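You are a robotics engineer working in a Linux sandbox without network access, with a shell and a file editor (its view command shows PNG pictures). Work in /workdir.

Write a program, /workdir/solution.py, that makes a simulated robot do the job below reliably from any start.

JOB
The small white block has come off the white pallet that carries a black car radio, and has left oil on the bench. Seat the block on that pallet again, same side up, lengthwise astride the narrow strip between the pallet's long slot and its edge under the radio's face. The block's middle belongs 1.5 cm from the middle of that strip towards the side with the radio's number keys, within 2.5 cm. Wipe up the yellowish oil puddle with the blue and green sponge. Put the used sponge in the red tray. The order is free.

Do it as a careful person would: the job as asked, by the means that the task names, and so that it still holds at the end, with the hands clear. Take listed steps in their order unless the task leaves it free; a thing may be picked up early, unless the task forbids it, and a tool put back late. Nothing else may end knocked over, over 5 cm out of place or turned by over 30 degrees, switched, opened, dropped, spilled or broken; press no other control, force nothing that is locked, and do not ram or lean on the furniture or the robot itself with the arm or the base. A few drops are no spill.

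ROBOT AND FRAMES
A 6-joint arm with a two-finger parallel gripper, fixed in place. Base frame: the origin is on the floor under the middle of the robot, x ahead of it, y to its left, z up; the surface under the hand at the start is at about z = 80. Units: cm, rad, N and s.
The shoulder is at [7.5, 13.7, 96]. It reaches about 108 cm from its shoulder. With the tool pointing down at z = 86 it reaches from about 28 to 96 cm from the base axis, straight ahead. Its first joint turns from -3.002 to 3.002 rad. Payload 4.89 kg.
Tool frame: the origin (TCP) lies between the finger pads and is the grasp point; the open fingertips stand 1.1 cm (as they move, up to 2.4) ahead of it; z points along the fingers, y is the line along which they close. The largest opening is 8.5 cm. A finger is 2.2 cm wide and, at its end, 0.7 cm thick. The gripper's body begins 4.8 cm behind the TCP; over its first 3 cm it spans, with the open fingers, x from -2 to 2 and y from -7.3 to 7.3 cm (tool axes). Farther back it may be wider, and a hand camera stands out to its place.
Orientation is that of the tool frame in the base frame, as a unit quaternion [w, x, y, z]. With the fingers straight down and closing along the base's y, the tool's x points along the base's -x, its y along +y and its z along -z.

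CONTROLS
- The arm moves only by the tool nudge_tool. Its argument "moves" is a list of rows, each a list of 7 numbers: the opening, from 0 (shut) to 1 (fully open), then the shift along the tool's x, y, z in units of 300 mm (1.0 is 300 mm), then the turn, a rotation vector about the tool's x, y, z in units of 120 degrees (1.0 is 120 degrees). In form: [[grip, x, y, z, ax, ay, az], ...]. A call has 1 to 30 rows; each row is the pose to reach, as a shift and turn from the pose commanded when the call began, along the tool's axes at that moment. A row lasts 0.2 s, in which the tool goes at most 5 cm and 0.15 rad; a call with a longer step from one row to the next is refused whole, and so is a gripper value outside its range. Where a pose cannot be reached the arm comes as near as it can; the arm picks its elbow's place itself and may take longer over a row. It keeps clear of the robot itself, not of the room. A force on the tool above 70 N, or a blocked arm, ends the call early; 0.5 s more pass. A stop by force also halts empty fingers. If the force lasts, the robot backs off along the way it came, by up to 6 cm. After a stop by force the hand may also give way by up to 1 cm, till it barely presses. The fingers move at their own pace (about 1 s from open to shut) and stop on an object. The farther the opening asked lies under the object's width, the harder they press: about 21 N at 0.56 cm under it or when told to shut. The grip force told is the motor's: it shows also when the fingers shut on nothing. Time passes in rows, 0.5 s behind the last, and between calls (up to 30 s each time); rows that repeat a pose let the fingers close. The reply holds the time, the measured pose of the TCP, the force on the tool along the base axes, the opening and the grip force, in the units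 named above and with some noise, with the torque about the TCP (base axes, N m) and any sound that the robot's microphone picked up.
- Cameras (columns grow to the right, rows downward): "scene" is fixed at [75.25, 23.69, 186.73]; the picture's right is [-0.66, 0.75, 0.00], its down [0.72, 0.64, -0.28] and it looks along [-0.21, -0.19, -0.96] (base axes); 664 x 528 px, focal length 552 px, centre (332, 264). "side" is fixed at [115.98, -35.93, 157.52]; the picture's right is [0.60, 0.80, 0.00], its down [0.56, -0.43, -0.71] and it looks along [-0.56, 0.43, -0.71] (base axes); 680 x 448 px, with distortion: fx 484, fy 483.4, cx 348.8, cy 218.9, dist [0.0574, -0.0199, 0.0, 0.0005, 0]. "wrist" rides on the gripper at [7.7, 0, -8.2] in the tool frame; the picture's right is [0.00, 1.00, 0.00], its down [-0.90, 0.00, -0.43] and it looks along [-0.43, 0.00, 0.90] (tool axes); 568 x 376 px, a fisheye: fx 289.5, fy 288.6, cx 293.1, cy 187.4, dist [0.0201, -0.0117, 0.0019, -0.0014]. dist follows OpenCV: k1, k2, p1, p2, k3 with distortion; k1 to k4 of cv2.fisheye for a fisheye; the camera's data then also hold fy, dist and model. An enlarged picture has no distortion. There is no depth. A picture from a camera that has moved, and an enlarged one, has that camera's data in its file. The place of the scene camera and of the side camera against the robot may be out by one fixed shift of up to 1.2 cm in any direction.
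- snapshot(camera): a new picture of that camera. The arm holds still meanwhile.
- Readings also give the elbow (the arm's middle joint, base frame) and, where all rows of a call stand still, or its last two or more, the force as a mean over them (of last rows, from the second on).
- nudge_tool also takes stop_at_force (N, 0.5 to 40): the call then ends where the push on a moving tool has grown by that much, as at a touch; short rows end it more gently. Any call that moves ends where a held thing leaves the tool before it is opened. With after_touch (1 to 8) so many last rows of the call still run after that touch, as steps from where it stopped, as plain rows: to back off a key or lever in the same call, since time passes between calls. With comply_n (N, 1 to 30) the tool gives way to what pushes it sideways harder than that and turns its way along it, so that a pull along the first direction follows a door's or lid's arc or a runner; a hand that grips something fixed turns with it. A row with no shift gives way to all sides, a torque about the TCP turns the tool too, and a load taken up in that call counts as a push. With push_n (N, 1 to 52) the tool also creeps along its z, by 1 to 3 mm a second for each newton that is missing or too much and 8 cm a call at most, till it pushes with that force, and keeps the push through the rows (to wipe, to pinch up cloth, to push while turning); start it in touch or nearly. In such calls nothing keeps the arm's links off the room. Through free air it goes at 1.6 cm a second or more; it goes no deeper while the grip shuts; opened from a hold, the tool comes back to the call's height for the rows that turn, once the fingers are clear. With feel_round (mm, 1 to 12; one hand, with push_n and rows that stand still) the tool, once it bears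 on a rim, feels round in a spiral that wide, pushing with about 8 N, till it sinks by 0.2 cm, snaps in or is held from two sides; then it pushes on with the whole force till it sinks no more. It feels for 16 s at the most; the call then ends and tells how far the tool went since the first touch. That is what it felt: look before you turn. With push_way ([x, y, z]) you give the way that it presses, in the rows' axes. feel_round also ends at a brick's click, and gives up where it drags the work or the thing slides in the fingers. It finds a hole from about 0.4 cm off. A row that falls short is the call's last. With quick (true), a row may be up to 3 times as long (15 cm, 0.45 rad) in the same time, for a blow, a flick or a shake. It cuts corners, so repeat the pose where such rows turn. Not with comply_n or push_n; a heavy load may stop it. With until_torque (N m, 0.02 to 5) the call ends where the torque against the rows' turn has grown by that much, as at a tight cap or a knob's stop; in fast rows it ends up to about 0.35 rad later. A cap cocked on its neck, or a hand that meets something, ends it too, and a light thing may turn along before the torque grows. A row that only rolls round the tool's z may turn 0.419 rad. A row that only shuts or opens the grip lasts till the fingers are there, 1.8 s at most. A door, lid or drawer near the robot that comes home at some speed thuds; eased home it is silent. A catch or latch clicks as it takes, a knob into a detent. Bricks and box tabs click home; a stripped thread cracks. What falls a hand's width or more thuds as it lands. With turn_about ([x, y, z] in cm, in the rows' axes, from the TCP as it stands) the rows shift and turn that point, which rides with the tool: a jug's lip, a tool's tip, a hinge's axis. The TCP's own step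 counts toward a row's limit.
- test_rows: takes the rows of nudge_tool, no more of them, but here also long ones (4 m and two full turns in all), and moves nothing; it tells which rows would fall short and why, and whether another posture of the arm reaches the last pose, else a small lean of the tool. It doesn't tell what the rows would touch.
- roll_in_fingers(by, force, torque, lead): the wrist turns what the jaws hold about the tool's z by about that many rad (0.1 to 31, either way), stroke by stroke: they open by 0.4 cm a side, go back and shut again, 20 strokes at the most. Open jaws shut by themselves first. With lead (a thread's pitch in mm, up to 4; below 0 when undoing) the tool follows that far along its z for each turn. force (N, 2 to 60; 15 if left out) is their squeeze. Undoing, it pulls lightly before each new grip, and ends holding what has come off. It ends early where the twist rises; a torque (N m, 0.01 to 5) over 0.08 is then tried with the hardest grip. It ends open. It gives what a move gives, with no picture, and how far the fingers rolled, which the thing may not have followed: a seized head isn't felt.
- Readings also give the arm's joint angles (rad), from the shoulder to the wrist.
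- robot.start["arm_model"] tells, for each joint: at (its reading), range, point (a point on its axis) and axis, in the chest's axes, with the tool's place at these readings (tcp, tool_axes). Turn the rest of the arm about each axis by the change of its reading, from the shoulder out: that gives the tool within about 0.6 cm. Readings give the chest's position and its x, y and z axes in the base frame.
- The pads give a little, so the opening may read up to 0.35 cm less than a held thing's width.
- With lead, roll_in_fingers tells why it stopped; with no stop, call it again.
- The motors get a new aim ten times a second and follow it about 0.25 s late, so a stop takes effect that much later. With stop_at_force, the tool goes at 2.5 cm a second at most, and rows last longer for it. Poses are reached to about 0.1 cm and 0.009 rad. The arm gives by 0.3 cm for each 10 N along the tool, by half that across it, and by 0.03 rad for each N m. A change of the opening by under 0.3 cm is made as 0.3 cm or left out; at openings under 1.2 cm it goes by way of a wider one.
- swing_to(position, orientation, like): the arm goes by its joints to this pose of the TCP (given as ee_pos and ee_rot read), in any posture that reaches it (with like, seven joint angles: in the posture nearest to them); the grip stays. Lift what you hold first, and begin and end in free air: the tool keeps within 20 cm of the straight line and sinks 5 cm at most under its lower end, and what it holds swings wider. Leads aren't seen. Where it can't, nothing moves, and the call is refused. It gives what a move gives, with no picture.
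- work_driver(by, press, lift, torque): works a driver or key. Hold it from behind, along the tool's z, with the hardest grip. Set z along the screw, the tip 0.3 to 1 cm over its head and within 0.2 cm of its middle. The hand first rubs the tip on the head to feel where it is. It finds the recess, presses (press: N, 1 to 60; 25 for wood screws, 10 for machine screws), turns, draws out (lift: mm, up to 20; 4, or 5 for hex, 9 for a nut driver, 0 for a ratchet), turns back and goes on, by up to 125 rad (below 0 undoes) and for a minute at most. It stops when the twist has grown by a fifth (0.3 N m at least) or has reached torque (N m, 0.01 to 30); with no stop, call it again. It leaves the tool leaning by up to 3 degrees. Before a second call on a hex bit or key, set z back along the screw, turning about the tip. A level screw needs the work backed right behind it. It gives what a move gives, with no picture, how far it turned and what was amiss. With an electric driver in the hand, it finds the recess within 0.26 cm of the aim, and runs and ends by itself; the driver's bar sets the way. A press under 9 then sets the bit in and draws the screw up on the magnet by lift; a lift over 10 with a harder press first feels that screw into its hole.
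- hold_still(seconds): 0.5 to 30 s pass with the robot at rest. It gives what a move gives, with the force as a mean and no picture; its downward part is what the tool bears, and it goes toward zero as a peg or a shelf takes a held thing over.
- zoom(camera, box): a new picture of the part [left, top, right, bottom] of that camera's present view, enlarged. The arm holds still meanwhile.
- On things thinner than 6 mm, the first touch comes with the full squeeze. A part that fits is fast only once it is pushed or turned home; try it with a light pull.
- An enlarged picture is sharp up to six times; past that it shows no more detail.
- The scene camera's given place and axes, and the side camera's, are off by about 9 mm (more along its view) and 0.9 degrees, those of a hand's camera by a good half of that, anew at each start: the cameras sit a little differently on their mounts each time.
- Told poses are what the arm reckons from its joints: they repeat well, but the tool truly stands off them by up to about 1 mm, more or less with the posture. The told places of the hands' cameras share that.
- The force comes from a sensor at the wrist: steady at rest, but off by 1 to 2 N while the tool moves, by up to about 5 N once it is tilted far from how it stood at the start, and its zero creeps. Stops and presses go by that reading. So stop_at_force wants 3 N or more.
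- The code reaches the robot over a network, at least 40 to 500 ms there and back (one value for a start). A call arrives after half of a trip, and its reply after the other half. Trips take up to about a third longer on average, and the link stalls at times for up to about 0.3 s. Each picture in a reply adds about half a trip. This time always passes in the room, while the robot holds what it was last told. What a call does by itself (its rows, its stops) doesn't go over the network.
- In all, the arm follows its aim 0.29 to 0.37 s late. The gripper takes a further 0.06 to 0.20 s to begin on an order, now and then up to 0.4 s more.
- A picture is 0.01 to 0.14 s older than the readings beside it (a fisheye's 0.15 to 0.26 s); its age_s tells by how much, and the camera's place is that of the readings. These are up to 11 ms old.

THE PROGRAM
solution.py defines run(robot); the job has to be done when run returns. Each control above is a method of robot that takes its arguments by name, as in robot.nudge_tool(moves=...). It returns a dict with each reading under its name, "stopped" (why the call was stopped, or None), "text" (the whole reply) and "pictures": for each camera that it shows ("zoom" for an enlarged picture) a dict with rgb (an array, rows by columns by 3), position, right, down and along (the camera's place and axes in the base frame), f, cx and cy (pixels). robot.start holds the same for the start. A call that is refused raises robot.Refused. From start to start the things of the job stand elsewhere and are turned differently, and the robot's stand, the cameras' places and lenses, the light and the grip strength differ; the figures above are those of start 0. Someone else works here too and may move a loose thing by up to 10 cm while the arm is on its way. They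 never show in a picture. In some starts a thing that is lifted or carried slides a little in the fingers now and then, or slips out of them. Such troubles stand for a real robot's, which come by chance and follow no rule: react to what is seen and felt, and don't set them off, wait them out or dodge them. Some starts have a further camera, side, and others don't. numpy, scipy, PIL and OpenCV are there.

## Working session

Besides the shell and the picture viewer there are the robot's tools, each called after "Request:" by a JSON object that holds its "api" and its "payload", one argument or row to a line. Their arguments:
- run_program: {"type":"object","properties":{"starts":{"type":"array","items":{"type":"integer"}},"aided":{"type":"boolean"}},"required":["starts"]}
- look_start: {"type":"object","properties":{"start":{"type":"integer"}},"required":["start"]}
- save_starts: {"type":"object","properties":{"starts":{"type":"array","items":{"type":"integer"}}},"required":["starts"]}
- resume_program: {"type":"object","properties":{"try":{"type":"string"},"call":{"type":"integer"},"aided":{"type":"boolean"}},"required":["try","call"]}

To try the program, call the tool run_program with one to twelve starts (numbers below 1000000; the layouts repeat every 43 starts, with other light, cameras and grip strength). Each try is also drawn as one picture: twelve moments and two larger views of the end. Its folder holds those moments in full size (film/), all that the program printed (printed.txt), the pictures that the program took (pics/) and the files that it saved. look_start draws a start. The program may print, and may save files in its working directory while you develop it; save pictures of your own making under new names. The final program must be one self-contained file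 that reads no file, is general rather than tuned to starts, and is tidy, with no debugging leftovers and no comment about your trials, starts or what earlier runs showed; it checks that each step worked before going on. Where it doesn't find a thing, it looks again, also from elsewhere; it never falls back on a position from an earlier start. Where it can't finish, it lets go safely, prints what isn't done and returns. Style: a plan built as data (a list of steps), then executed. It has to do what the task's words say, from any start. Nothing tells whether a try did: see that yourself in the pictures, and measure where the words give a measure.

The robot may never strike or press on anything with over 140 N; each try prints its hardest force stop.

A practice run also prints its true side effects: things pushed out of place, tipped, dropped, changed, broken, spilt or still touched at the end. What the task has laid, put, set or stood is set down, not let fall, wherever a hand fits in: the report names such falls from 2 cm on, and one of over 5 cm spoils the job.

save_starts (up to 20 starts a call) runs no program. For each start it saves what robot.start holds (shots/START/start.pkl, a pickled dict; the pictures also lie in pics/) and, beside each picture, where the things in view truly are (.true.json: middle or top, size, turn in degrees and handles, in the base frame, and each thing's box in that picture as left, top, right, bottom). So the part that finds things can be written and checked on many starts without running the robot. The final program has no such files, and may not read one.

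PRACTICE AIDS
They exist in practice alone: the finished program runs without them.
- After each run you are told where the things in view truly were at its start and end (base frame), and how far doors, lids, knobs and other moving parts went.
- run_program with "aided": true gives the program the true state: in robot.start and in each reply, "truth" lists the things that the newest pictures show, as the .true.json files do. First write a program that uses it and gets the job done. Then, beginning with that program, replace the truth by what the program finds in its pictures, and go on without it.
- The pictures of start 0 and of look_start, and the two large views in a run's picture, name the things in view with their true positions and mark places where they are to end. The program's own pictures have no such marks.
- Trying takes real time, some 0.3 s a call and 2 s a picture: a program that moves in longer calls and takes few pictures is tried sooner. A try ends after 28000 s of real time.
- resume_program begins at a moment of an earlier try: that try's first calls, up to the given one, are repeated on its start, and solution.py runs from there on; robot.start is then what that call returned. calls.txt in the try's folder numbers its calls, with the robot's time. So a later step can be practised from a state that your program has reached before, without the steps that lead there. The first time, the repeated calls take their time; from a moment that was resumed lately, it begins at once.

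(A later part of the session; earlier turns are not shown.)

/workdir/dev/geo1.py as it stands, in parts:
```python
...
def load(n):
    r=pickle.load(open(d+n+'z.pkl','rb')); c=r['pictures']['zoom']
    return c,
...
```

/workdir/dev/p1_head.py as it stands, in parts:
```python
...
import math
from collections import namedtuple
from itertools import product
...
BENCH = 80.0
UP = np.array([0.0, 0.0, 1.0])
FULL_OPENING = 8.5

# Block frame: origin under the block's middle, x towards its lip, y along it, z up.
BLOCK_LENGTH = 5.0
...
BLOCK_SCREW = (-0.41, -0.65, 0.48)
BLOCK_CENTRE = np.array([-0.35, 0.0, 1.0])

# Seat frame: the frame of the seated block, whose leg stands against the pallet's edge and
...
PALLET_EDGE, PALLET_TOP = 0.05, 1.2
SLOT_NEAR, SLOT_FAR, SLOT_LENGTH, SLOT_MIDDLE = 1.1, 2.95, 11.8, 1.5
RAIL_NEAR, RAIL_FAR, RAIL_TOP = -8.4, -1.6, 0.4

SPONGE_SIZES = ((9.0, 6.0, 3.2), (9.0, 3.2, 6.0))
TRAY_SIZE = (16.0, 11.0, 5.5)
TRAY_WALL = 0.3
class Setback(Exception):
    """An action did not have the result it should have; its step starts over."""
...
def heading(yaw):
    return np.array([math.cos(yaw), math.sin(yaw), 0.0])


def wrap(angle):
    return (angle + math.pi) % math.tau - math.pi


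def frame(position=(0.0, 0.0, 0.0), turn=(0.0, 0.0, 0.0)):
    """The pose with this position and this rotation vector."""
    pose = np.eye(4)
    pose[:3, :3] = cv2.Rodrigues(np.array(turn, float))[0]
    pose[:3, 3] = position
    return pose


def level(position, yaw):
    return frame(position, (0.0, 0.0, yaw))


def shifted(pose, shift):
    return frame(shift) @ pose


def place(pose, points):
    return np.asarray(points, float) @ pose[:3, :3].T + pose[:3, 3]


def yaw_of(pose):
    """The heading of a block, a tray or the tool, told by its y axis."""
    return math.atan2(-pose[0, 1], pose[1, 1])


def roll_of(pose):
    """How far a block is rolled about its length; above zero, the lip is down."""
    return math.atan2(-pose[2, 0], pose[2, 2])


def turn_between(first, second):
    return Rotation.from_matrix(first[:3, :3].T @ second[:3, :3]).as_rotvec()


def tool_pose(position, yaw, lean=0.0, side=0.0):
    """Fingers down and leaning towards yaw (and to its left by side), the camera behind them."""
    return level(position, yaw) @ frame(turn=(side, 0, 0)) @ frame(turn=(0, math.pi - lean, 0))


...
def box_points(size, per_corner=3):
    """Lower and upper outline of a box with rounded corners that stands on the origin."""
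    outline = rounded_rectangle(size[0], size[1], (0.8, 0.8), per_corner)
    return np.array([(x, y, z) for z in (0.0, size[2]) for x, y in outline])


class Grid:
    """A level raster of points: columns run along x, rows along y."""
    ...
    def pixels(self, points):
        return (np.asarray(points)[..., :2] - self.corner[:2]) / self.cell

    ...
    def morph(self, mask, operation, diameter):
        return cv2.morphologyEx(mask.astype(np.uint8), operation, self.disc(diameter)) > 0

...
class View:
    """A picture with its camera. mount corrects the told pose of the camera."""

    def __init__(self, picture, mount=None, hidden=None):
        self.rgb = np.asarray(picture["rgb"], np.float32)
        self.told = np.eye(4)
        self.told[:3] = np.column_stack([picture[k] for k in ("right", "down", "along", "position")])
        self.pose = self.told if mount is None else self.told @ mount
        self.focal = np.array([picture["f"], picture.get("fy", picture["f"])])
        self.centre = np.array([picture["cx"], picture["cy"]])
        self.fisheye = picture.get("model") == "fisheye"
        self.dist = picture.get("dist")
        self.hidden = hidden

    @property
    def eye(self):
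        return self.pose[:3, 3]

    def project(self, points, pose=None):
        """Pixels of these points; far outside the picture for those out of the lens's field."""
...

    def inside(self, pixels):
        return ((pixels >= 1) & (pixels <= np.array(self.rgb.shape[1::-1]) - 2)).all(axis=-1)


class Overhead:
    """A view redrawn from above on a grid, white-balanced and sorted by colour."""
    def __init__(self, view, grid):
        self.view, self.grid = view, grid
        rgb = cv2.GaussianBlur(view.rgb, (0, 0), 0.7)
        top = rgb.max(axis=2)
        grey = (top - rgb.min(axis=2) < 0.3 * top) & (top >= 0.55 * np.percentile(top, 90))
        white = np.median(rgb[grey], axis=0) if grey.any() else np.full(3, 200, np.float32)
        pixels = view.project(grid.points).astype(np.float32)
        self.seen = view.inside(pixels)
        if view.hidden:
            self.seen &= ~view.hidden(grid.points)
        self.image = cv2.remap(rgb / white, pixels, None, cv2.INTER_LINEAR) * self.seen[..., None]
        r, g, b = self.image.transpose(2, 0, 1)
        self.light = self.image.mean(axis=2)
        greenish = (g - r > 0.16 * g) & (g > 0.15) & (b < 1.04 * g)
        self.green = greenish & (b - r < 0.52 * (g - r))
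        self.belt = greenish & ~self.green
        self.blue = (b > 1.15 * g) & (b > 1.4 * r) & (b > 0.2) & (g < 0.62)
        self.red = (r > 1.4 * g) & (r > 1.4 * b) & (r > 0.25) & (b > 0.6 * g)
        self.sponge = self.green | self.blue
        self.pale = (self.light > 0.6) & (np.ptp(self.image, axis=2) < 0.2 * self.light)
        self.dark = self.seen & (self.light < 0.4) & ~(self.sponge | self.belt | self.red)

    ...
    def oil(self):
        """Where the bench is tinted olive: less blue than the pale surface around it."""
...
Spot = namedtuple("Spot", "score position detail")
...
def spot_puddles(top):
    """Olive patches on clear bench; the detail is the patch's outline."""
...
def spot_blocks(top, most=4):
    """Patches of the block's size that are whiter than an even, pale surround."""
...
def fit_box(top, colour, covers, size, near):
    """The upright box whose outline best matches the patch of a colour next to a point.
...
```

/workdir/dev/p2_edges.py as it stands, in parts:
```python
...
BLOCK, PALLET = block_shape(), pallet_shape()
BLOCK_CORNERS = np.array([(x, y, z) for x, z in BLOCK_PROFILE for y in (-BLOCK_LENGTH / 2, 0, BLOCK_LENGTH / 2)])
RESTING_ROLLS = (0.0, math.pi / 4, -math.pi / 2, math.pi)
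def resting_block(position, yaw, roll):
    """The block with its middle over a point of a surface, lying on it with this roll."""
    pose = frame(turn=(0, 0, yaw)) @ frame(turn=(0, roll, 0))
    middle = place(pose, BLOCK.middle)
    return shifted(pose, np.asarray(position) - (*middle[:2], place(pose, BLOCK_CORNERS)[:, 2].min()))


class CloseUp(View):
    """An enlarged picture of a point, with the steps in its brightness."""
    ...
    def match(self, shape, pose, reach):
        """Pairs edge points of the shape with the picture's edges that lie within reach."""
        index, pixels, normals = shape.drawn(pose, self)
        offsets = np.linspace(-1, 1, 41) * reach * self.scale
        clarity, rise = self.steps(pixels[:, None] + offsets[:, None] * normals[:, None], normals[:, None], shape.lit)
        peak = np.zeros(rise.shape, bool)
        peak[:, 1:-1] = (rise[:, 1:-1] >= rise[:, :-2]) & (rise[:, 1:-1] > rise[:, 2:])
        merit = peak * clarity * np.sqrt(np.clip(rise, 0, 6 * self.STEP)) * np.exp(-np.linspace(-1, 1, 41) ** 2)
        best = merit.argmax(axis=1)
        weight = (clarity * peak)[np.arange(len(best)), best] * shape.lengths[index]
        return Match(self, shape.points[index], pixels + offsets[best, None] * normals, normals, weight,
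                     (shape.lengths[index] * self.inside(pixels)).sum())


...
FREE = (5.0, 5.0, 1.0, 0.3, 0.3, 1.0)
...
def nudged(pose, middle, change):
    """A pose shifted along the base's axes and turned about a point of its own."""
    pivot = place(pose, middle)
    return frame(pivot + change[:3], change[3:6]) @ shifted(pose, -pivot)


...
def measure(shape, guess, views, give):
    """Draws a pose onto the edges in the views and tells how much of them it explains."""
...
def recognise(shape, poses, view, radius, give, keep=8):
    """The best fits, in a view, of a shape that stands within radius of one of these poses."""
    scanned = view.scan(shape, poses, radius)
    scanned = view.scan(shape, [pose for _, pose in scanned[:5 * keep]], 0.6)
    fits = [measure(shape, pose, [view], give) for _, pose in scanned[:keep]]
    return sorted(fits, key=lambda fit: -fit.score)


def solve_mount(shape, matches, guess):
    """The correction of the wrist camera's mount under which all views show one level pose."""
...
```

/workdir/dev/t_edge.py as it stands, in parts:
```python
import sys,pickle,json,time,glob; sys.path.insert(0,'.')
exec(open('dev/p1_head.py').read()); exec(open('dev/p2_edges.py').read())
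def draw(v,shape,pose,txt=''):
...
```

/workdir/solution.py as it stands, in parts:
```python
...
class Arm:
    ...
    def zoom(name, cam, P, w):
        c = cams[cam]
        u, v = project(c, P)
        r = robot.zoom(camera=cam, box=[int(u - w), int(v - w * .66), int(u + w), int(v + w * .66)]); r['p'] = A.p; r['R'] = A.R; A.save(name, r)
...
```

View /workdir/tmp/a.png

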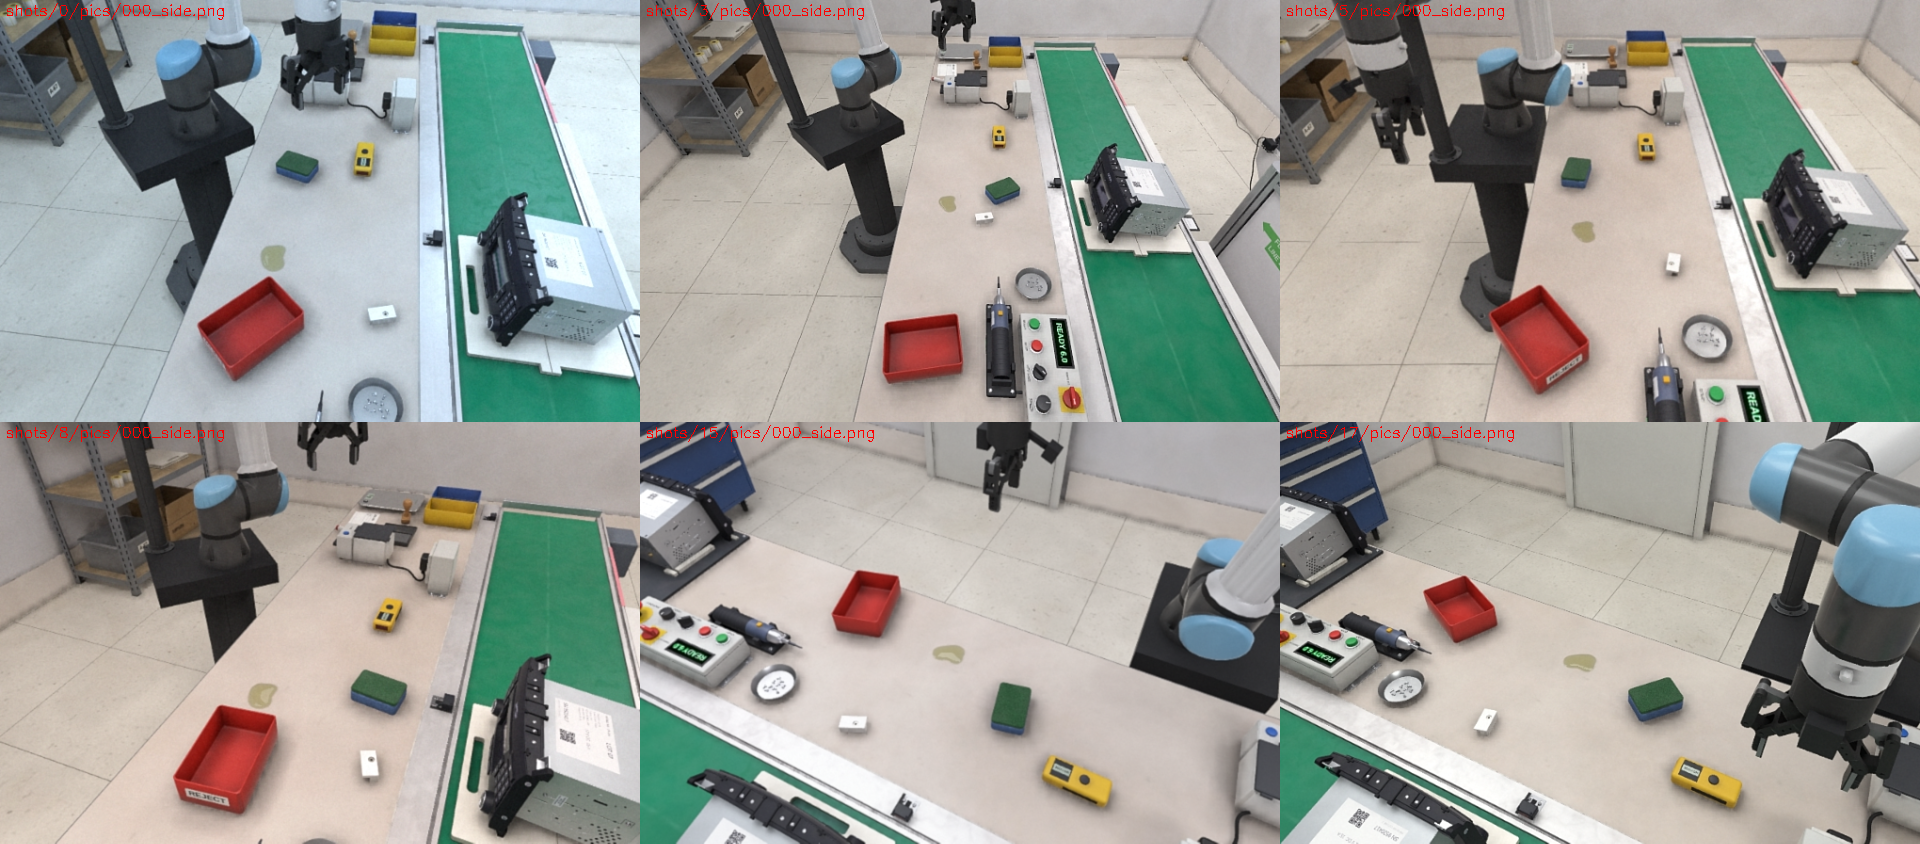

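```bash
cd /workdir; python3 - <<'E'
s=open('dev/p1_head.py').read()
s=s.replace('''    return level(position, yaw) @ frame(turn=(side, 0, 0)) @ frame(turn=(0, math.pi - lean, 0))
''','''    return level(position, yaw) @ frame(turn=(side, -lean, 0)) @ FINGERS_DOWN


def tool_pose_towards(position, yaw, lean, bearing):
    """A tool pose whose fingers lean towards a bearing, whatever its yaw."""
    return tool_pose(position, yaw, lean * math.cos(bearing - yaw), lean * math.sin(bearing - yaw))


def tool_angles(pose):
    """The yaw, lean and side of a tool pose."""
    axis = np.cross(pose[:3, 2], -UP)
    righting = axis * math.acos(np.clip(-pose[2, 2], -1, 1)) / (np.linalg.norm(axis) + 1e-12)
    yaw = yaw_of(frame(turn=righting) @ pose)
    return yaw, righting @ heading(yaw + math.pi / 2), -righting @ heading(yaw)


def drawn_back(pose, distance):
    return pose @ frame((0.0, 0.0, -distance))
''')
s=s.replace('''FULL_OPENING = 8.5
''','''FINGERS_DOWN = np.diag([-1.0, 1.0, -1.0, 1.0])
FULL_OPENING = 8.5
''')
s=s.replace('''BLOCK_CENTRE = np.array([-0.35, 0.0, 1.0])
''','''BLOCK_GRIP = np.array([-0.95, 0.0, 1.0])
''')
s=s.replace('''RAIL_NEAR, RAIL_FAR, RAIL_TOP = -8.4, -1.6, 0.4
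''','''RAIL_NEAR, RAIL_FAR, RAIL_TOP = -8.4, -1.6, 0.4
RADIO_FACE, RADIO_HALF_WIDTH, RADIO_TOP = 3.8, 16.0, 17.0
''')
s=s.replace('''    """A picture with its camera. mount corrects the told pose of the camera."""
''','''    """A picture with its camera.

    mount corrects the told pose of the camera. hidden lists the parts that the hand covers, as
    (left, right, top) in focal lengths from the picture's centre, each reaching to its lower edge.
    """
''')
s=s.replace("def __init__(self, picture, mount=None, hidden=None):","def __init__(self, picture, mount=None, hidden=()):")
s=s.replace('''    def inside(self, pixels):
        return ((pixels >= 1) & (pixels <= np.array(self.rgb.shape[1::-1]) - 2)).all(axis=-1)
''','''    def shows(self, pixels):
        shown = ((pixels >= 1) & (pixels <= np.array(self.rgb.shape[1::-1]) - 2)).all(axis=-1)
        u, v = np.moveaxis((pixels - self.centre) / self.focal, -1, 0)
        for left, right, top in self.hidden:
            shown &= (u < left) | (u > right) | (v < top)
        return shown
''')
s=s.replace('''        self.seen = view.inside(pixels)
        if view.hidden:
            self.seen &= ~view.hidden(grid.points)
''','''        self.seen = view.shows(pixels)
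''')
open('dev/p1_head.py','w').write(s)
s=open('dev/p2_edges.py').read()
s=s.replace('self.inside(','self.shows(')
open('dev/p2_edges.py','w').write(s)
E
cat > dev/p3_arm.py <<'E'

# ---------------------------------------------------------------- the arm and the room round it

def fingertip(opening):
    """How far the fingertips stand ahead of the TCP."""
    return float(np.interp(opening, (0.0, 3.0, 5.0, 6.4, FULL_OPENING), (2.4, 2.35, 2.07, 1.75, 1.1)))


def box_filling(low, high, spacing):
    axes = [np.linspace(a, b, math.ceil((b - a) / spacing) + 1) for a, b in zip(low, high)]
    return np.array(list(product(*axes)))


def fingertip_points(opening):
    tip, half = fingertip(opening), opening / 2
    points = box_filling((-1.1, half, tip), (1.1, half + 1.0, tip), 0.25)
    return np.vstack([points, points * (1, -1, 1)])


def hand_points(opening):
    """Points of the fingers, their links, the gripper's body, its camera and the wrist."""
    tip, half = fingertip(opening), opening / 2
    parts = (((-1.1, half, tip - 4), (1.1, half + 1.35, tip), 1.2),
             ((-1.9, 0, -9), (1.9, min(half + 3.2, 7.3), tip - 4), 2.5),
             ((-5.5, 0, -12.2), (9.7, 1.8, -8.3), 2.5),
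             ((-3.8, 0, -18), (3.8, 3.8, -9), 4.0),
             ((-6, 0, -30), (6, 6, -18), 6.0))
    points = np.vstack([box_filling(*part) for part in parts])
    return np.vstack([points, points * (1, -1, 1)])


class Arm:
    """Moves the tool and knows what it can reach."""

    ROWS = 20
    LAST_JOINT_LIMIT = 2.95

    def __init__(self, robot):
        self.robot = robot
        self.opening = FULL_OPENING
        self.read(robot.start)
        model = robot.start["arm_model"]
        point, axis = np.array(model["point"]), np.array(model["axis"])
        wrist = point[6] + axis[6] * ((point[5] - point[6]) @ axis[6])
        upper_arm, forearm, self.wrist_length = np.linalg.norm(
            np.cross(np.diff([point[1], point[3], point[4], wrist], axis=0), axis[1]), axis=1)
        self.shoulder = point[0] + robot.start["chest position"]
        self.offset = (wrist - point[0]) @ axis[1]
        self.hand_length = np.linalg.norm(model["tcp"] - wrist)
        self.span = upper_arm + forearm - 1.0

    def read(self, reply):
        w, x, y, z = reply["ee_rot"]
        self.pose = frame(reply["ee_pos"], Rotation.from_quat((x, y, z, w)).as_rotvec())
        self.width, self.grip_force = reply["gripper_width"], reply["grasp_force"]
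        return reply["stopped"]

    @property
    def holds(self):
        return self.grip_force > 2.5

    def bearing(self, point):
        return math.atan2(point[1] - self.shoulder[1], point[0] - self.shoulder[0])

    def radius(self, point):
        return math.hypot(point[0] - self.shoulder[0], point[1] - self.shoulder[1])

    def strain(self, poses):
        """How far upper arm and forearm stretch for these poses, and the last joint's angles."""
        poses = np.array(poses)
        y, z = poses[:, :3, 1], poses[:, :3, 2]
        wrist = poses[:, :3, 3] - self.hand_length * z - self.shoulder
        radius = np.maximum(np.hypot(wrist[:, 0], wrist[:, 1]), self.offset)
        angle = np.arctan2(wrist[:, 1], wrist[:, 0]) + np.arccos(self.offset / radius)
        across = np.column_stack([np.cos(angle), np.sin(angle), 0 * angle])
        outward = np.cross(z, across)
        outward /= np.linalg.norm(outward, axis=1, keepdims=True)
        stretch = np.linalg.norm(wrist - self.offset * across - self.wrist_length * outward, axis=1)
        return stretch, np.arctan2((y * outward).sum(axis=1), (y * np.cross(outward, z)).sum(axis=1))

    def reaches(self, poses):
        stretch, last_joint = self.strain(poses)
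        return bool(((stretch > 18) & (stretch < self.span) & (abs(last_joint) < self.LAST_JOINT_LIMIT)).all())

    def posture(self, pose):
        """A pose in terms that can be blended without passing the last joint's stop."""
        yaw, lean, side = tool_angles(pose)
        bearing, last_joint = self.bearing(pose[:3, 3]), self.strain([pose])[1][0]
        twist = wrap(yaw - bearing + last_joint) - last_joint
        return np.array([bearing, self.radius(pose[:3, 3]), pose[2, 3], twist, lean, side])

    def blend(self, start, goal, shares):
        first, last = self.posture(start), self.posture(goal)
        return [tool_pose((*(self.shoulder + radius * heading(bearing))[:2], z), bearing + twist, lean, side)
                for bearing, radius, z, twist, lean, side in first + np.outer(shares, last - first)]

    def between(self, way, pace, turn):
        """Poses along a way, at most pace and turn apart; the way's first pose is left out."""
        poses = []
        for start, goal in zip(way, way[1:]):
            probe = [start] + self.blend(start, goal, (0.25, 0.5, 0.75, 1.0))
            count = 4 * max(max(np.linalg.norm(b[:3, 3] - a[:3, 3]) / pace,
                                np.linalg.norm(turn_between(a, b)) / turn) for a, b in zip(probe, probe[1:]))
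            count = math.ceil(count - 0.02)
            poses += self.blend(start, goal, np.arange(1, count + 1) / count) if count > 0 else []
        return poses or [way[-1]]

    def row(self, pose):
        shift = place(np.linalg.inv(self.pose), pose[:3, 3]) / 30
        turn = turn_between(self.pose, pose) / math.radians(120)
        return [float(value) for value in (self.opening / FULL_OPENING, *shift, *turn)]

    def move(self, *goals, pace=4.0, turn=0.125, **options):
        """Goes through these poses; tells whether a touch ended the move."""
        poses = self.between([self.pose, *goals], pace, turn)
        held = self.holds
        for first in range(0, len(poses), self.ROWS):
            rows = [self.row(pose) for pose in poses[first:first + self.ROWS]]
            stopped = self.read(self.robot.nudge_tool(moves=rows, **options))
            log("move", len(rows), describe(self.pose), self.width, self.grip_force, options, stopped)
            if (held and not self.holds) or (stopped and "left the tool" in stopped):
                raise Setback("the thing slipped out of the fingers")
            if stopped and "as much as was asked" in stopped:
                return True
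            if stopped:
                raise Setback(stopped)
        if np.linalg.norm(self.pose[:3, 3] - goals[-1][:3, 3]) > 2.5:
            raise Setback("the arm fell short of its aim")
        return False

    def feel(self, goal, pace=0.3):
        """Goes gently towards a pose until something is touched."""
        return self.move(goal, pace=pace, turn=0.05, stop_at_force=4.0)

    def jaws(self, opening):
        self.opening = opening
        self.read(self.robot.nudge_tool(moves=[self.row(self.pose)]))
        self.settle()
        log("jaws", opening, self.width, self.grip_force)

    def settle(self):
        self.read(self.robot.hold_still(seconds=0.5))


class Surroundings:
    """The rail, the pallet and the radio, and whatever the wrist camera saw on the bench."""

    HEIGHTS = {"tray": 5.7, "sponge": 3.4, "oil": 2.5, "clutter": 4.0}

    def __init__(self):
        self.seat = None
        self.grid = Grid((20, 0, BENCH + 1), 105, 0.5)
        self.slant = np.full(self.grid.shape, 1.3)
        self.masks = {kind: np.zeros(self.grid.shape, bool) for kind in self.HEIGHTS}
        self.gaps = {kind: np.full(self.grid.shape, 50.0) for kind in self.HEIGHTS}

    def from_seat(self, points):
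        return place(np.linalg.inv(self.seat), points)

    def add(self, view):
        """Takes in a view. A slanting one only clears places that were seen from above."""
        grid, top = self.grid, Overhead(view, self.grid)
        sight = view.eye - grid.points
        slant = np.hypot(sight[..., 0], sight[..., 1]) / sight[..., 2]
        trusted = top.seen & (slant < np.maximum(self.slant, 0.8))
        self.slant[trusted] = slant[trusted]
        odd = top.seen & ((top.light < 0.4) | (np.ptp(top.image, axis=2) > 0.6 * top.light))
        known = grid.morph(top.sponge | top.red | top.belt, cv2.MORPH_DILATE, 2.0)
        found = {"tray": top.red, "sponge": top.sponge, "oil": top.oil(), "clutter": odd & ~known}
        for kind, mask in found.items():
            mask = grid.morph(mask, cv2.MORPH_OPEN, 1.0) & (self.from_seat(grid.points)[..., 0] < RAIL_FAR - 1)
            mask = self.masks[kind] = np.where(trusted, mask, self.masks[kind] & (mask | ~top.seen))
            outside, inside = (cv2.distanceTransform(m.astype(np.uint8), cv2.DIST_L2, 5) for m in (~mask, mask))
            self.gaps[kind] = (np.minimum(outside, 100) - inside) * grid.cell

    def gap(self, kind, points):
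        """The level distance of points from things of a kind; below zero within them."""
        column, row = np.clip(np.round(self.grid.pixels(points)).astype(int), 0, self.grid.shape[0] - 1).T
        return self.gaps[kind][row, column]

    def ground(self, points):
        """The height of bench, rail, belt or pallet under these points."""
        x = self.from_seat(points)[..., 0]
        return BENCH + np.select([x > PALLET_EDGE - 0.1, (x > RAIL_NEAR - 0.3) & (x < RAIL_FAR + 0.1)],
                                 [PALLET_TOP, RAIL_TOP])

    def risk(self, points, ignore=()):
        """Zero where the points are clear of everything, infinite where they meet the radio."""
        if self.seat is None:
            return 0.0
        x, y, z = self.from_seat(points).T
        radio = np.max([RADIO_FACE - x, abs(y) - RADIO_HALF_WIDTH, z - RADIO_TOP], axis=0).min()
        gaps = [np.maximum(self.gap(kind, points), z - height).min()
                for kind, height in self.HEIGHTS.items() if kind not in ignore]
        return math.inf if radio < 1.0 else max(2.2 - radio, 0) + sum(max(1.0 - gap, 0) for gap in gaps)

    def free_spots(self, near, arm):
        """Clear places on the bench within easy reach, the best first."""
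        spots = place(self.seat, list(product(range(-30, -13, 2), range(-14, 17, 2), [0])))
        room = np.min([self.gap(kind, spots) for kind in self.HEIGHTS], axis=0)
        cost = (np.maximum(8 - room, 0) + 0.04 * np.linalg.norm(spots - near, axis=1)
                + [0.1 * max(arm.radius(spot) - 74, 0) for spot in spots])
        return spots[np.argsort(cost)]
E
cat > dev/p4_job.py <<'E'

# ---------------------------------------------------------------- getting about and looking

Load = namedtuple("Load", "name points ignore heights")
NO_LOAD = Load(None, np.empty((0, 3)), (), (BENCH + 9, BENCH + 15, BENCH + 21))

OPEN_HAND_HIDES = ((-2.0, -0.28, 0.11), (0.28, 2.0, 0.11))
HELD_SPONGE_HIDES = ((-2.0, 2.0, 0.11), (-0.44, 0.44, -0.33))
DETOURS = ((0, 0), (-5, 0), (0, 6), (0, -6), (5, 0), (-10, 0), (-7, 10), (-7, -10), (10, 0), (-18, 0))


def block_load(hold):
    return Load("block", place(hold, BLOCK_CORNERS), (), (BENCH + 1.5, BENCH + 5.0, BENCH + 7.0))


def sponge_load(hold, size):
    points = box_filling((-size[0] / 2, -size[1] / 2, 0), (size[0] / 2, size[1] / 2, size[2]), 1.6)
    return Load("sponge", place(hold, points), ("sponge", "oil"), (BENCH + 2.0, BENCH + 5.2, BENCH + 7.3))


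def cheapest(options, what):
    """The choice of the cheapest of these (cost, choice) pairs."""
    cost, choice = min(options, key=lambda option: option[0], default=(math.inf, None))
    log("choose", what, round(cost, 2))
    if cost == math.inf:
        raise Setback(f"there is no safe way to {what}")
    return choice


class Hand:
    """Takes the tool and its load safely from place to place, and looks about with it."""

    def __init__(self, robot):
        self.robot = robot
        self.arm = Arm(robot)
        self.room = Surroundings()
        self.load = NO_LOAD
        self.mount = np.eye(4)
        self.lens = View(robot.start["pictures"]["wrist"])
        self.camera = np.linalg.inv(self.arm.pose) @ self.lens.told
        self.first_views = [View(picture, hidden=OPEN_HAND_HIDES if name == "wrist" else ())
                            for name, picture in robot.start["pictures"].items()]
        self.last_seen = {}

    def risk(self, poses, opening, load=NO_LOAD):
        if not self.arm.reaches(poses):
            return math.inf
        points = np.vstack([hand_points(opening), load.points])
        return self.room.risk(np.vstack([place(pose, points) for pose in poses]), load.ignore)

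    @staticmethod
    def raised(pose, height, opening, load=NO_LOAD):
        """A pose drawn back along the fingers until fingers and load are above a height."""
        lowest = place(pose, np.vstack([fingertip_points(opening), load.points]))[:, 2].min()
        return drawn_back(pose, max(height - lowest, 0) / -pose[2, 2])

    def route(self, start, goal, opening, load):
        """The risk and the poses of the best way up from a pose and over to above another."""
        best = (math.inf, None)
        ends = [self.room.from_seat(pose[:3, 3])[0] for pose in (start, goal)]
        for (rank, height), detour in product(enumerate(load.heights), DETOURS):
            cost = 0.25 * rank + 0.01 * math.hypot(*detour)
            if cost >= best[0]:
                continue
            first, last = (self.raised(pose, height, opening, load) for pose in (start, goal))
            middle = shifted(self.arm.blend(first, last, [0.5])[0], self.room.seat[:3, :2] @ detour)
            if load.name and any(detour) and self.room.from_seat(middle[:3, 3])[0] < min(*ends, -35):
                continue
            cost += self.risk(self.arm.between([first, middle, last], 2.0, 0.2), opening, load)
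            if cost < best[0]:
                best = (cost, [first, middle, last])
        return best

    def travel(self, goal):
        """Goes to a pose in free air."""
        way = cheapest([self.route(self.arm.pose, goal, self.arm.opening, self.load)], "get there")
        if self.load.name is None:
            self.arm.move(*way, goal)
        elif self.load.name == "sponge":
            self.arm.move(*way, goal, pace=2.5, turn=0.1)
        elif self.arm.move(*way, goal, pace=1.0, turn=0.08, stop_at_force=12.0):
            raise Setback("the hand met something on its way")

    def grasp(self, pose, squeeze, load):
        """Goes down to a pose from just above it and closes the fingers."""
        if self.arm.feel(pose, pace=0.5):
            if np.linalg.norm(self.arm.pose[:3, 3] - pose[:3, 3]) > 0.6:
                raise Setback(f"the fingers met something on their way down to the {load.name}")
            self.arm.move(drawn_back(self.arm.pose, 0.5))
        self.arm.jaws(squeeze)
        if not self.arm.holds:
            raise Setback(f"the fingers missed the {load.name}")
        self.load = load

    def lower(self, floor):
        """Sinks until the load or a finger touches; tells how high the load then should be."""
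        def height():
            return place(self.arm.pose, self.load.points)[:, 2].min() - floor

        self.arm.feel(shifted(self.arm.pose, -UP * (height() + 0.6)), pace=0.25 if self.load.name == "block" else 0.5)
        return height()

    def release(self, opening):
        self.load = NO_LOAD
        self.arm.jaws(opening)

    def withdraw(self):
        """Draws the empty hand out along its fingers and opens it."""
        self.arm.move(drawn_back(self.arm.pose, 0.1), self.raised(self.arm.pose, BENCH + 9, self.arm.opening), pace=2.0)
        if self.arm.opening < FULL_OPENING:
            self.arm.jaws(FULL_OPENING)

    def let_go(self):
        """Sets down what is held, on a clear place if it can be reached, and clears the hand."""
        self.arm.settle()
        if self.load.name:
            spotter = spot_blocks if self.load.name == "block" else spot_sponges
            if self.arm.holds:
                with suppress(Setback, self.robot.Refused):
                    pose = self.raised(self.arm.pose, self.load.heights[0], self.arm.opening, self.load)
                    spot = self.room.free_spots(pose[:3, 3], self.arm)[0]
                    self.travel(shifted(pose, (*(spot - pose[:3, 3])[:2], 0)))
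                with suppress(Setback, self.robot.Refused):
                    self.lower(BENCH)
            self.last_seen[spotter] = np.array([*place(self.arm.pose, self.load.points).mean(axis=0)[:2], BENCH + 1])
        if self.arm.opening < 6.0:
            self.release(min(self.arm.width + 2.0, 7.0))
        self.withdraw()

    def vantage(self, target, standoff, yaw=None):
        """A pose that points the fingers at a target, as upright and as near to this yaw as can be."""
        bearing = self.arm.bearing(target)
        yaw = bearing if yaw is None else yaw
        options = []
        for turn, lean, towards in product((0, 0.3, -0.3, 0.6, -0.6, 1.2, -1.2), np.arange(0, 0.76, 0.15),
                                           (bearing, yaw_of(self.room.seat))):
            cost = abs(turn) + lean
            if all(cost < option[0] for option in options):
                pose = drawn_back(tool_pose_towards(target, yaw + turn, lean, towards), standoff)
                options.append((cost + 3 * self.risk([pose], FULL_OPENING), pose))
        return cheapest(options, "look at it")

    def wide_view(self):
        self.arm.settle()
        hidden = HELD_SPONGE_HIDES if self.load.name else OPEN_HAND_HIDES
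        view = View(self.robot.snapshot(camera="wrist")["pictures"]["wrist"], self.mount, hidden)
        if self.room.seat is not None:
            self.room.add(view)
        return view

    def view_from_above(self, target):
        self.travel(self.vantage(np.array([*target[:2], BENCH + 1]), 21.0))
        return self.wide_view()

    def close_up(self, target, half):
        """An enlarged picture of what lies within half of a target."""
        self.arm.settle()
        camera = self.arm.pose @ self.camera @ self.mount
        size = np.array(self.lens.rgb.shape[1::-1])
        half = min(self.lens.focal[0] * half / np.linalg.norm(target - camera[:3, 3]), size[1] / 2 - 1)
        centre = np.clip(self.lens.project(target, camera), half, size - 1 - half)
        box = [int(value) for value in (*(centre - half), *(centre + half))]
        return CloseUp(self.robot.zoom(camera="wrist", box=box)["pictures"]["zoom"], self.mount, target)

    def overviews(self):
        """The pictures of the start, then new ones from all cameras as the hand tours the bench."""
        yield self.first_views
        middle = 0.0 if self.room.seat is None else self.arm.bearing(self.room.seat[:3, 3]) - 0.2
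        for turn, radius in ((0, 66), (-0.6, 66), (-0.5, 46), (0.3, 46), (0.6, 66), (1.3, 60), (-1.2, 60)):
            position = self.arm.shoulder + radius * heading(middle + turn) + 22 * UP
            self.arm.move(self.raised(self.arm.pose, BENCH + 24, FULL_OPENING, NO_LOAD)
                          if self.arm.radius(self.arm.pose[:3, 3]) < 75 else self.arm.pose,
                          tool_pose(position, middle + turn, 0.15))
            fixed = [name for name in self.robot.start["pictures"] if name != "wrist"]
            yield [self.wide_view()] + [View(self.robot.snapshot(camera=name)["pictures"][name]) for name in fixed]

    def sightings(self, spotter):
        """Places where a thing may be: where it was last, then what the cameras suggest."""
        if spotter in self.last_seen:
            yield Spot(1.0, self.last_seen[spotter], None)
        for views in self.overviews():
            spots = [spot for view in views for spot in spotter(Overhead(view, Grid((20, 0, BENCH + 1), 105, 0.25)))
                     if self.within_reach(spot.position)]
            tried = []
            for spot in sorted(spots, key=lambda spot: -spot.score):
                if len(tried) < 3 and all(np.linalg.norm(spot.position - other) > 8 for other in tried):
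                    tried.append(spot.position)
                    log("sighting", spotter.__name__, round(spot.score, 2), np.round(spot.position, 1))
                    yield spot

    def within_reach(self, position):
        """Whether a place is in the arm's range and, once the seat is known, on the bench before it."""
        if not 25 < self.arm.radius(position) < 112:
            return False
        if self.room.seat is None:
            return True
        x, y, _ = self.room.from_seat(position)
        return -60 < x < RADIO_FACE and abs(y) < 55


# ---------------------------------------------------------------- the block

class BlockWork:
    """Finds the pallet and the block, and brings the one onto the other."""

    OPENING, SQUEEZE = 6.7, BLOCK_LENGTH - 0.75
    SEATING_LEANS = (0.36, 0.28, 0.45)
    LEANS = np.arange(-0.72, 0.55, 0.12)
    BEFORE_SEAT = frame((-4.5, 0.0, 1.6))

    def __init__(self, hand):
        self.hand, self.arm, self.room = hand, hand.arm, hand.room
        self.calibrated = False
        self.block, self.views, self.destination = None, [], None

    def pallet_is_measured(self):
        return self.calibrated

    def fit_pallet(self, standoff, turn, radius):
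        slot = place(self.room.seat, PALLET.middle)
        self.hand.travel(self.hand.vantage(slot, standoff, yaw_of(self.room.seat) + turn))
        view = self.hand.close_up(slot, 8.0 + radius)
        poses = [self.room.seat @ frame(turn=(0, 0, yaw)) for yaw in np.arange(-0.03, 0.031, 0.005) * radius]
        fit = recognise(PALLET, poses, view, radius, FREE, 3)[0]
        log("pallet", round(fit.share, 2), describe(fit.pose))
        return fit, view

    def find_pallet(self):
        self.room.seat = None
        for spot in self.hand.sightings(spot_seats):
            self.room.seat = spot.detail
            with suppress(Setback):
                fit, _ = self.fit_pallet(24.0, 0.0, 5.0)
                if fit.share > 0.75:
                    self.room.seat = level((*fit.pose[:2, 3], BENCH), yaw_of(fit.pose))
                    return
            self.room.seat = None
        raise Setback("the pallet with the radio was not found")

    def measure_pallet(self):
        """Looks at the slot with the hand turned three ways, which also tells how its camera sits."""
        matches = []
        for turn in (0.7, -0.1, -0.9):
            fit, view = self.fit_pallet(13.0, turn, 2.0)
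            if fit.share < 0.7:
                raise Setback("the pallet's slot could not be made out")
            matches.append(view.match(PALLET, fit.pose, 0.1))
        mount, seat, error = solve_mount(PALLET, matches, self.room.seat)
        log("mount", np.round(mount[:3, 3], 2), np.round(turn_between(np.eye(4), mount), 4), describe(seat), round(error, 2))
        if error > 1.5:
            raise Setback("the views of the pallet's slot disagree")
        self.hand.mount, self.calibrated = mount, True
        self.room.seat = level((*seat[:2, 3], BENCH), yaw_of(seat))

    def block_candidates(self, view, position, radius):
        foot = np.array([*position[:2], self.room.ground(position)])
        poses = [resting_block(foot, yaw, roll) for roll in RESTING_ROLLS for yaw in np.arange(0, math.tau, 0.1)]
        return [fit for fit in recognise(BLOCK, poses, view, radius, FREE) if fit.share > 0.6]

    def recognise_block(self, position):
        """Looks at a place from where the hand is and, if the block seems to be there, from the side."""
        first = self.hand.close_up(position, 8.0)
        fits = self.block_candidates(first, position, 5.0)
        log("first look", np.round(position, 1), [(round(f.score, 1), round(f.share, 2)) for f in fits[:3]])
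        if not fits:
            return False
        position = place(fits[0].pose, BLOCK.middle)
        bearing = self.arm.bearing(position)
        turn = 0.8 if wrap(yaw_of(fits[0].pose) - bearing) > 0 else -0.8
        self.hand.travel(self.hand.vantage(position, 12.0, bearing + turn))
        views = [first, self.hand.close_up(position, 5.0)]
        fits += self.block_candidates(views[1], position, 2.0)
        fits = sorted((measure(BLOCK, fit.pose, views, FREE) for fit in fits), key=lambda fit: -fit.score)
        log("two looks", [(round(f.score, 1), round(f.share, 2)) for f in fits[:3]], describe_block(fits[0].pose))
        if fits[0].share < 0.72:
            return False
        self.block, self.views = fits[0].pose, views
        self.hand.last_seen[spot_blocks] = place(self.block, BLOCK.middle)
        return True

    def find_block(self):
        for spot in self.hand.sightings(spot_blocks):
            for _ in range(2):
                top = Overhead(self.hand.view_from_above(spot.position), Grid(spot.position, 20, 0.2))
                others = [other.position for other in spot_blocks(top, 2)
                          if other.score > 0.04 and np.linalg.norm(other.position - spot.position) > 4]
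                looked_from = self.arm.pose
                for position in [spot.position] + others:
                    if self.recognise_block(position):
                        return
                    if self.arm.pose is not looked_from and not np.allclose(self.arm.pose, looked_from, atol=1):
                        self.hand.travel(looked_from)
                break
        raise Setback("the block was not found")

    def block_is_seated(self):
        self.find_block()
        x, y, z = self.room.from_seat(self.block[:3, 3])
        askew = np.linalg.norm(turn_between(self.room.seat, self.block))
        log("seated?", round(x, 2), round(y, 2), round(z, 2), round(askew, 3))
        return abs(x) < 0.25 and abs(y) < 1.2 and abs(z) < 0.3 and askew < 0.1

    def grip(self, block, flip, lean):
        """The tool pose that takes the block by its ends, as deep as the ground lets the fingertips go."""
        pose = tool_pose(place(block, BLOCK_GRIP), yaw_of(block) + flip, lean)
        pose = drawn_back(pose, fingertip(BLOCK_LENGTH) - 0.8)
        for _ in range(60):
            tips = place(pose, fingertip_points(BLOCK_LENGTH))
            if (tips[:, 2] - self.room.ground(tips)).min() > 0.18:
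                break
            pose = drawn_back(pose, 0.04)
        return pose

    def handling_risk(self, pose):
        return self.hand.risk([pose, drawn_back(pose, 4.5), drawn_back(pose, 9.5)], self.OPENING)

    def transfers(self):
        """Ways to move the block, as (cost, flip, lean, where it then is).

        It goes straight to the seat where the grip for that can be had. Otherwise it goes to a
        clear place, where it is stood up as far as the wrist can roll it, and faced to the seat.
        """
        roll = roll_of(self.block)
        if abs(roll) < 0.35:
            for rank, lean in enumerate(self.SEATING_LEANS):
                yield 0.2 * rank, 0.0, lean - roll, self.room.seat @ self.BEFORE_SEAT
        wanted = 0.0 if abs(roll) < 2.3 else -math.pi / 2
        spot = self.room.free_spots(self.block[:3, 3], self.arm)[0]
        for flip, taken, left in product((0.0, math.pi), self.LEANS, self.LEANS):
            rolled = roll + (taken - left) * math.cos(flip)
            if abs(wrap(rolled - wanted)) < abs(wrap(roll - wanted)) + 0.07:
                cost = 1.5 + 3 * abs(wrap(rolled - wanted)) + 0.3 * (abs(taken) + abs(left))
                yield cost, flip, taken, resting_block(spot, yaw_of(self.room.seat), rolled)

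    def plan_transfer(self):
        options = [(math.inf, None)]
        for cost, flip, lean, destination in sorted(self.transfers(), key=lambda transfer: transfer[0]):
            least = min(option[0] for option in options)
            if cost >= least:
                break
            grip = self.grip(self.block, flip, lean)
            hold = np.linalg.inv(grip) @ self.block
            goal = destination @ np.linalg.inv(hold)
            cost += self.handling_risk(grip) + self.handling_risk(goal)
            cost += 0.1 * abs(self.arm.posture(goal) - self.arm.posture(grip))[3]
            if cost < least:
                cost += self.hand.route(grip, goal, BLOCK_LENGTH, block_load(hold))[0]
                options.append((cost, (flip, lean, destination)))
        return cheapest(options, "take the block")

    def take_block(self):
        flip, lean, self.destination = self.plan_transfer()
        log("transfer", round(flip, 2), round(lean, 2), describe_block(self.destination))
        self.hand.travel(drawn_back(self.grip(self.block, flip, lean), 4.5))
        self.arm.jaws(self.OPENING)
        view = self.hand.close_up(place(self.block, BLOCK.middle), 4.5)
        block = measure(BLOCK, self.block, self.views + [view], FREE).pose
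        share = measure(BLOCK, block, [view], (0.02,) * 3 + (0.005,) * 3).share
        log("hover", round(share, 2), describe_block(block))
        if share < 0.62:
            raise Setback("the block is no longer where it was")
        grip = self.grip(block, flip, lean)
        self.arm.move(drawn_back(grip, 2.5), pace=1.0)
        self.hand.grasp(grip, self.SQUEEZE, block_load(np.linalg.inv(grip) @ block))
        self.hold = np.linalg.inv(self.arm.pose) @ block
        if abs(self.arm.width - BLOCK_LENGTH) > 0.45:
            raise Setback("the fingers hold the block askew")

    def carry_block(self):
        goal = self.destination @ np.linalg.inv(self.hold)
        self.hand.travel(self.hand.raised(goal, BENCH + 1.5, BLOCK_LENGTH, self.hand.load))

    def measure_hold(self):
        """Looks how the block sits in the fingers now, and whether the pallet has stayed put."""
        expected = self.arm.pose @ self.hold
        view = self.hand.close_up(place(expected, BLOCK.middle), 4.5)
        poses = [nudged(expected, BLOCK.middle, np.array([*(-UP * sunk), *(self.room.seat[:3, 1] * roll)]))
                 for sunk, roll in product((0, 0.4, 0.8, 1.2), (-0.3, -0.15, 0, 0.15, 0.3))]
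        fit = recognise(BLOCK, poses, view, 1.2, FREE)[0]
        log("hold", round(fit.share, 2), describe_block(fit.pose), "expected", describe_block(expected))
        if fit.share < 0.65:
            raise Setback("the block could not be made out in the fingers")
        self.hold = np.linalg.inv(self.arm.pose) @ fit.pose
        self.hand.load = block_load(self.hold)

    def bring_to_seat(self):
        """Takes the leg over the rail and up to the pallet's edge, low enough to follow that edge down."""
        self.measure_hold()
        way = [self.room.seat @ frame((x, 0, z)) @ np.linalg.inv(self.hold)
               for x, z in ((-3.0, 1.3), (-0.8, 1.0), (-0.08, 0.9), (-0.08, 0.0))]
        if self.hand.risk(way, BLOCK_LENGTH) == math.inf:
            raise Setback("the block sits too far askew in the fingers")
        if self.arm.move(*way[:2], pace=0.5, turn=0.05, stop_at_force=6.0):
            raise Setback("the block met something on its way to the seat")
        self.arm.feel(way[2], pace=0.2)

    def set_block_down(self):
        if self.room.from_seat(self.destination[:3, 3])[0] > RAIL_NEAR:
            self.bring_to_seat()
        height = self.hand.lower(BENCH)
        log("set down at", round(height, 2), describe_block(self.arm.pose @ self.hold))
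        self.hand.last_seen[spot_blocks] = place(self.arm.pose @ self.hold, BLOCK.middle)
        self.hand.release(6.2)
        self.hand.withdraw()


# ---------------------------------------------------------------- the oil and the sponge

class SpongeWork:
    """Wipes up the oil and lays the sponge in the tray."""

    PRESSURE = 6.0

    def __init__(self, hand):
        self.hand, self.arm, self.room = hand, hand.arm, hand.room
        self.puddle = self.oil = self.tray = self.hold = self.size = None

    def fit_tray(self, view, near):
        top = Overhead(view, Grid((*near[:2], BENCH + 3), 28, 0.2))
        covers = top.sponge | top.grid.morph(top.red, cv2.MORPH_CLOSE, 6.0)
        fit = fit_box(top, top.red, covers, TRAY_SIZE, near)
        log("tray", fit and (describe(fit.pose), round(fit.match, 2), round(fit.seen, 2)))
        if fit is None or fit.match < 0.8 or fit.seen < 0.15:
            return False
        self.tray = fit.pose
        self.hand.last_seen[spot_trays] = fit.pose[:3, 3]
        return True

    def find_tray(self):
        for spot in self.hand.sightings(spot_trays):
            view = self.hand.view_from_above(spot.position)
            if self.fit_tray(view, spot.position):
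                return view
        raise Setback("the red tray was not found")

    def fit_sponge(self, view, near):
        top = Overhead(view, Grid((*near[:2], BENCH + 2), 22, 0.15))
        fits = [fit_box(top, top.sponge, top.red, size, spot.position)
                for spot in spot_sponges(top) for size in SPONGE_SIZES]
        fit = max(filter(None, fits), key=lambda fit: fit.match, default=None)
        log("sponge", fit and (describe(fit.pose), fit.size, round(fit.match, 2), round(fit.seen, 2)))
        if fit is None or fit.match < 0.75 or fit.seen < 0.4:
            return None
        self.hand.last_seen[spot_sponges] = fit.pose[:3, 3]
        return fit

    def find_sponge(self):
        for spot in self.hand.sightings(spot_sponges):
            fit = self.fit_sponge(self.hand.view_from_above(spot.position), spot.position)
            if fit:
                return fit
        raise Setback("the sponge was not found")

    def find_puddle(self):
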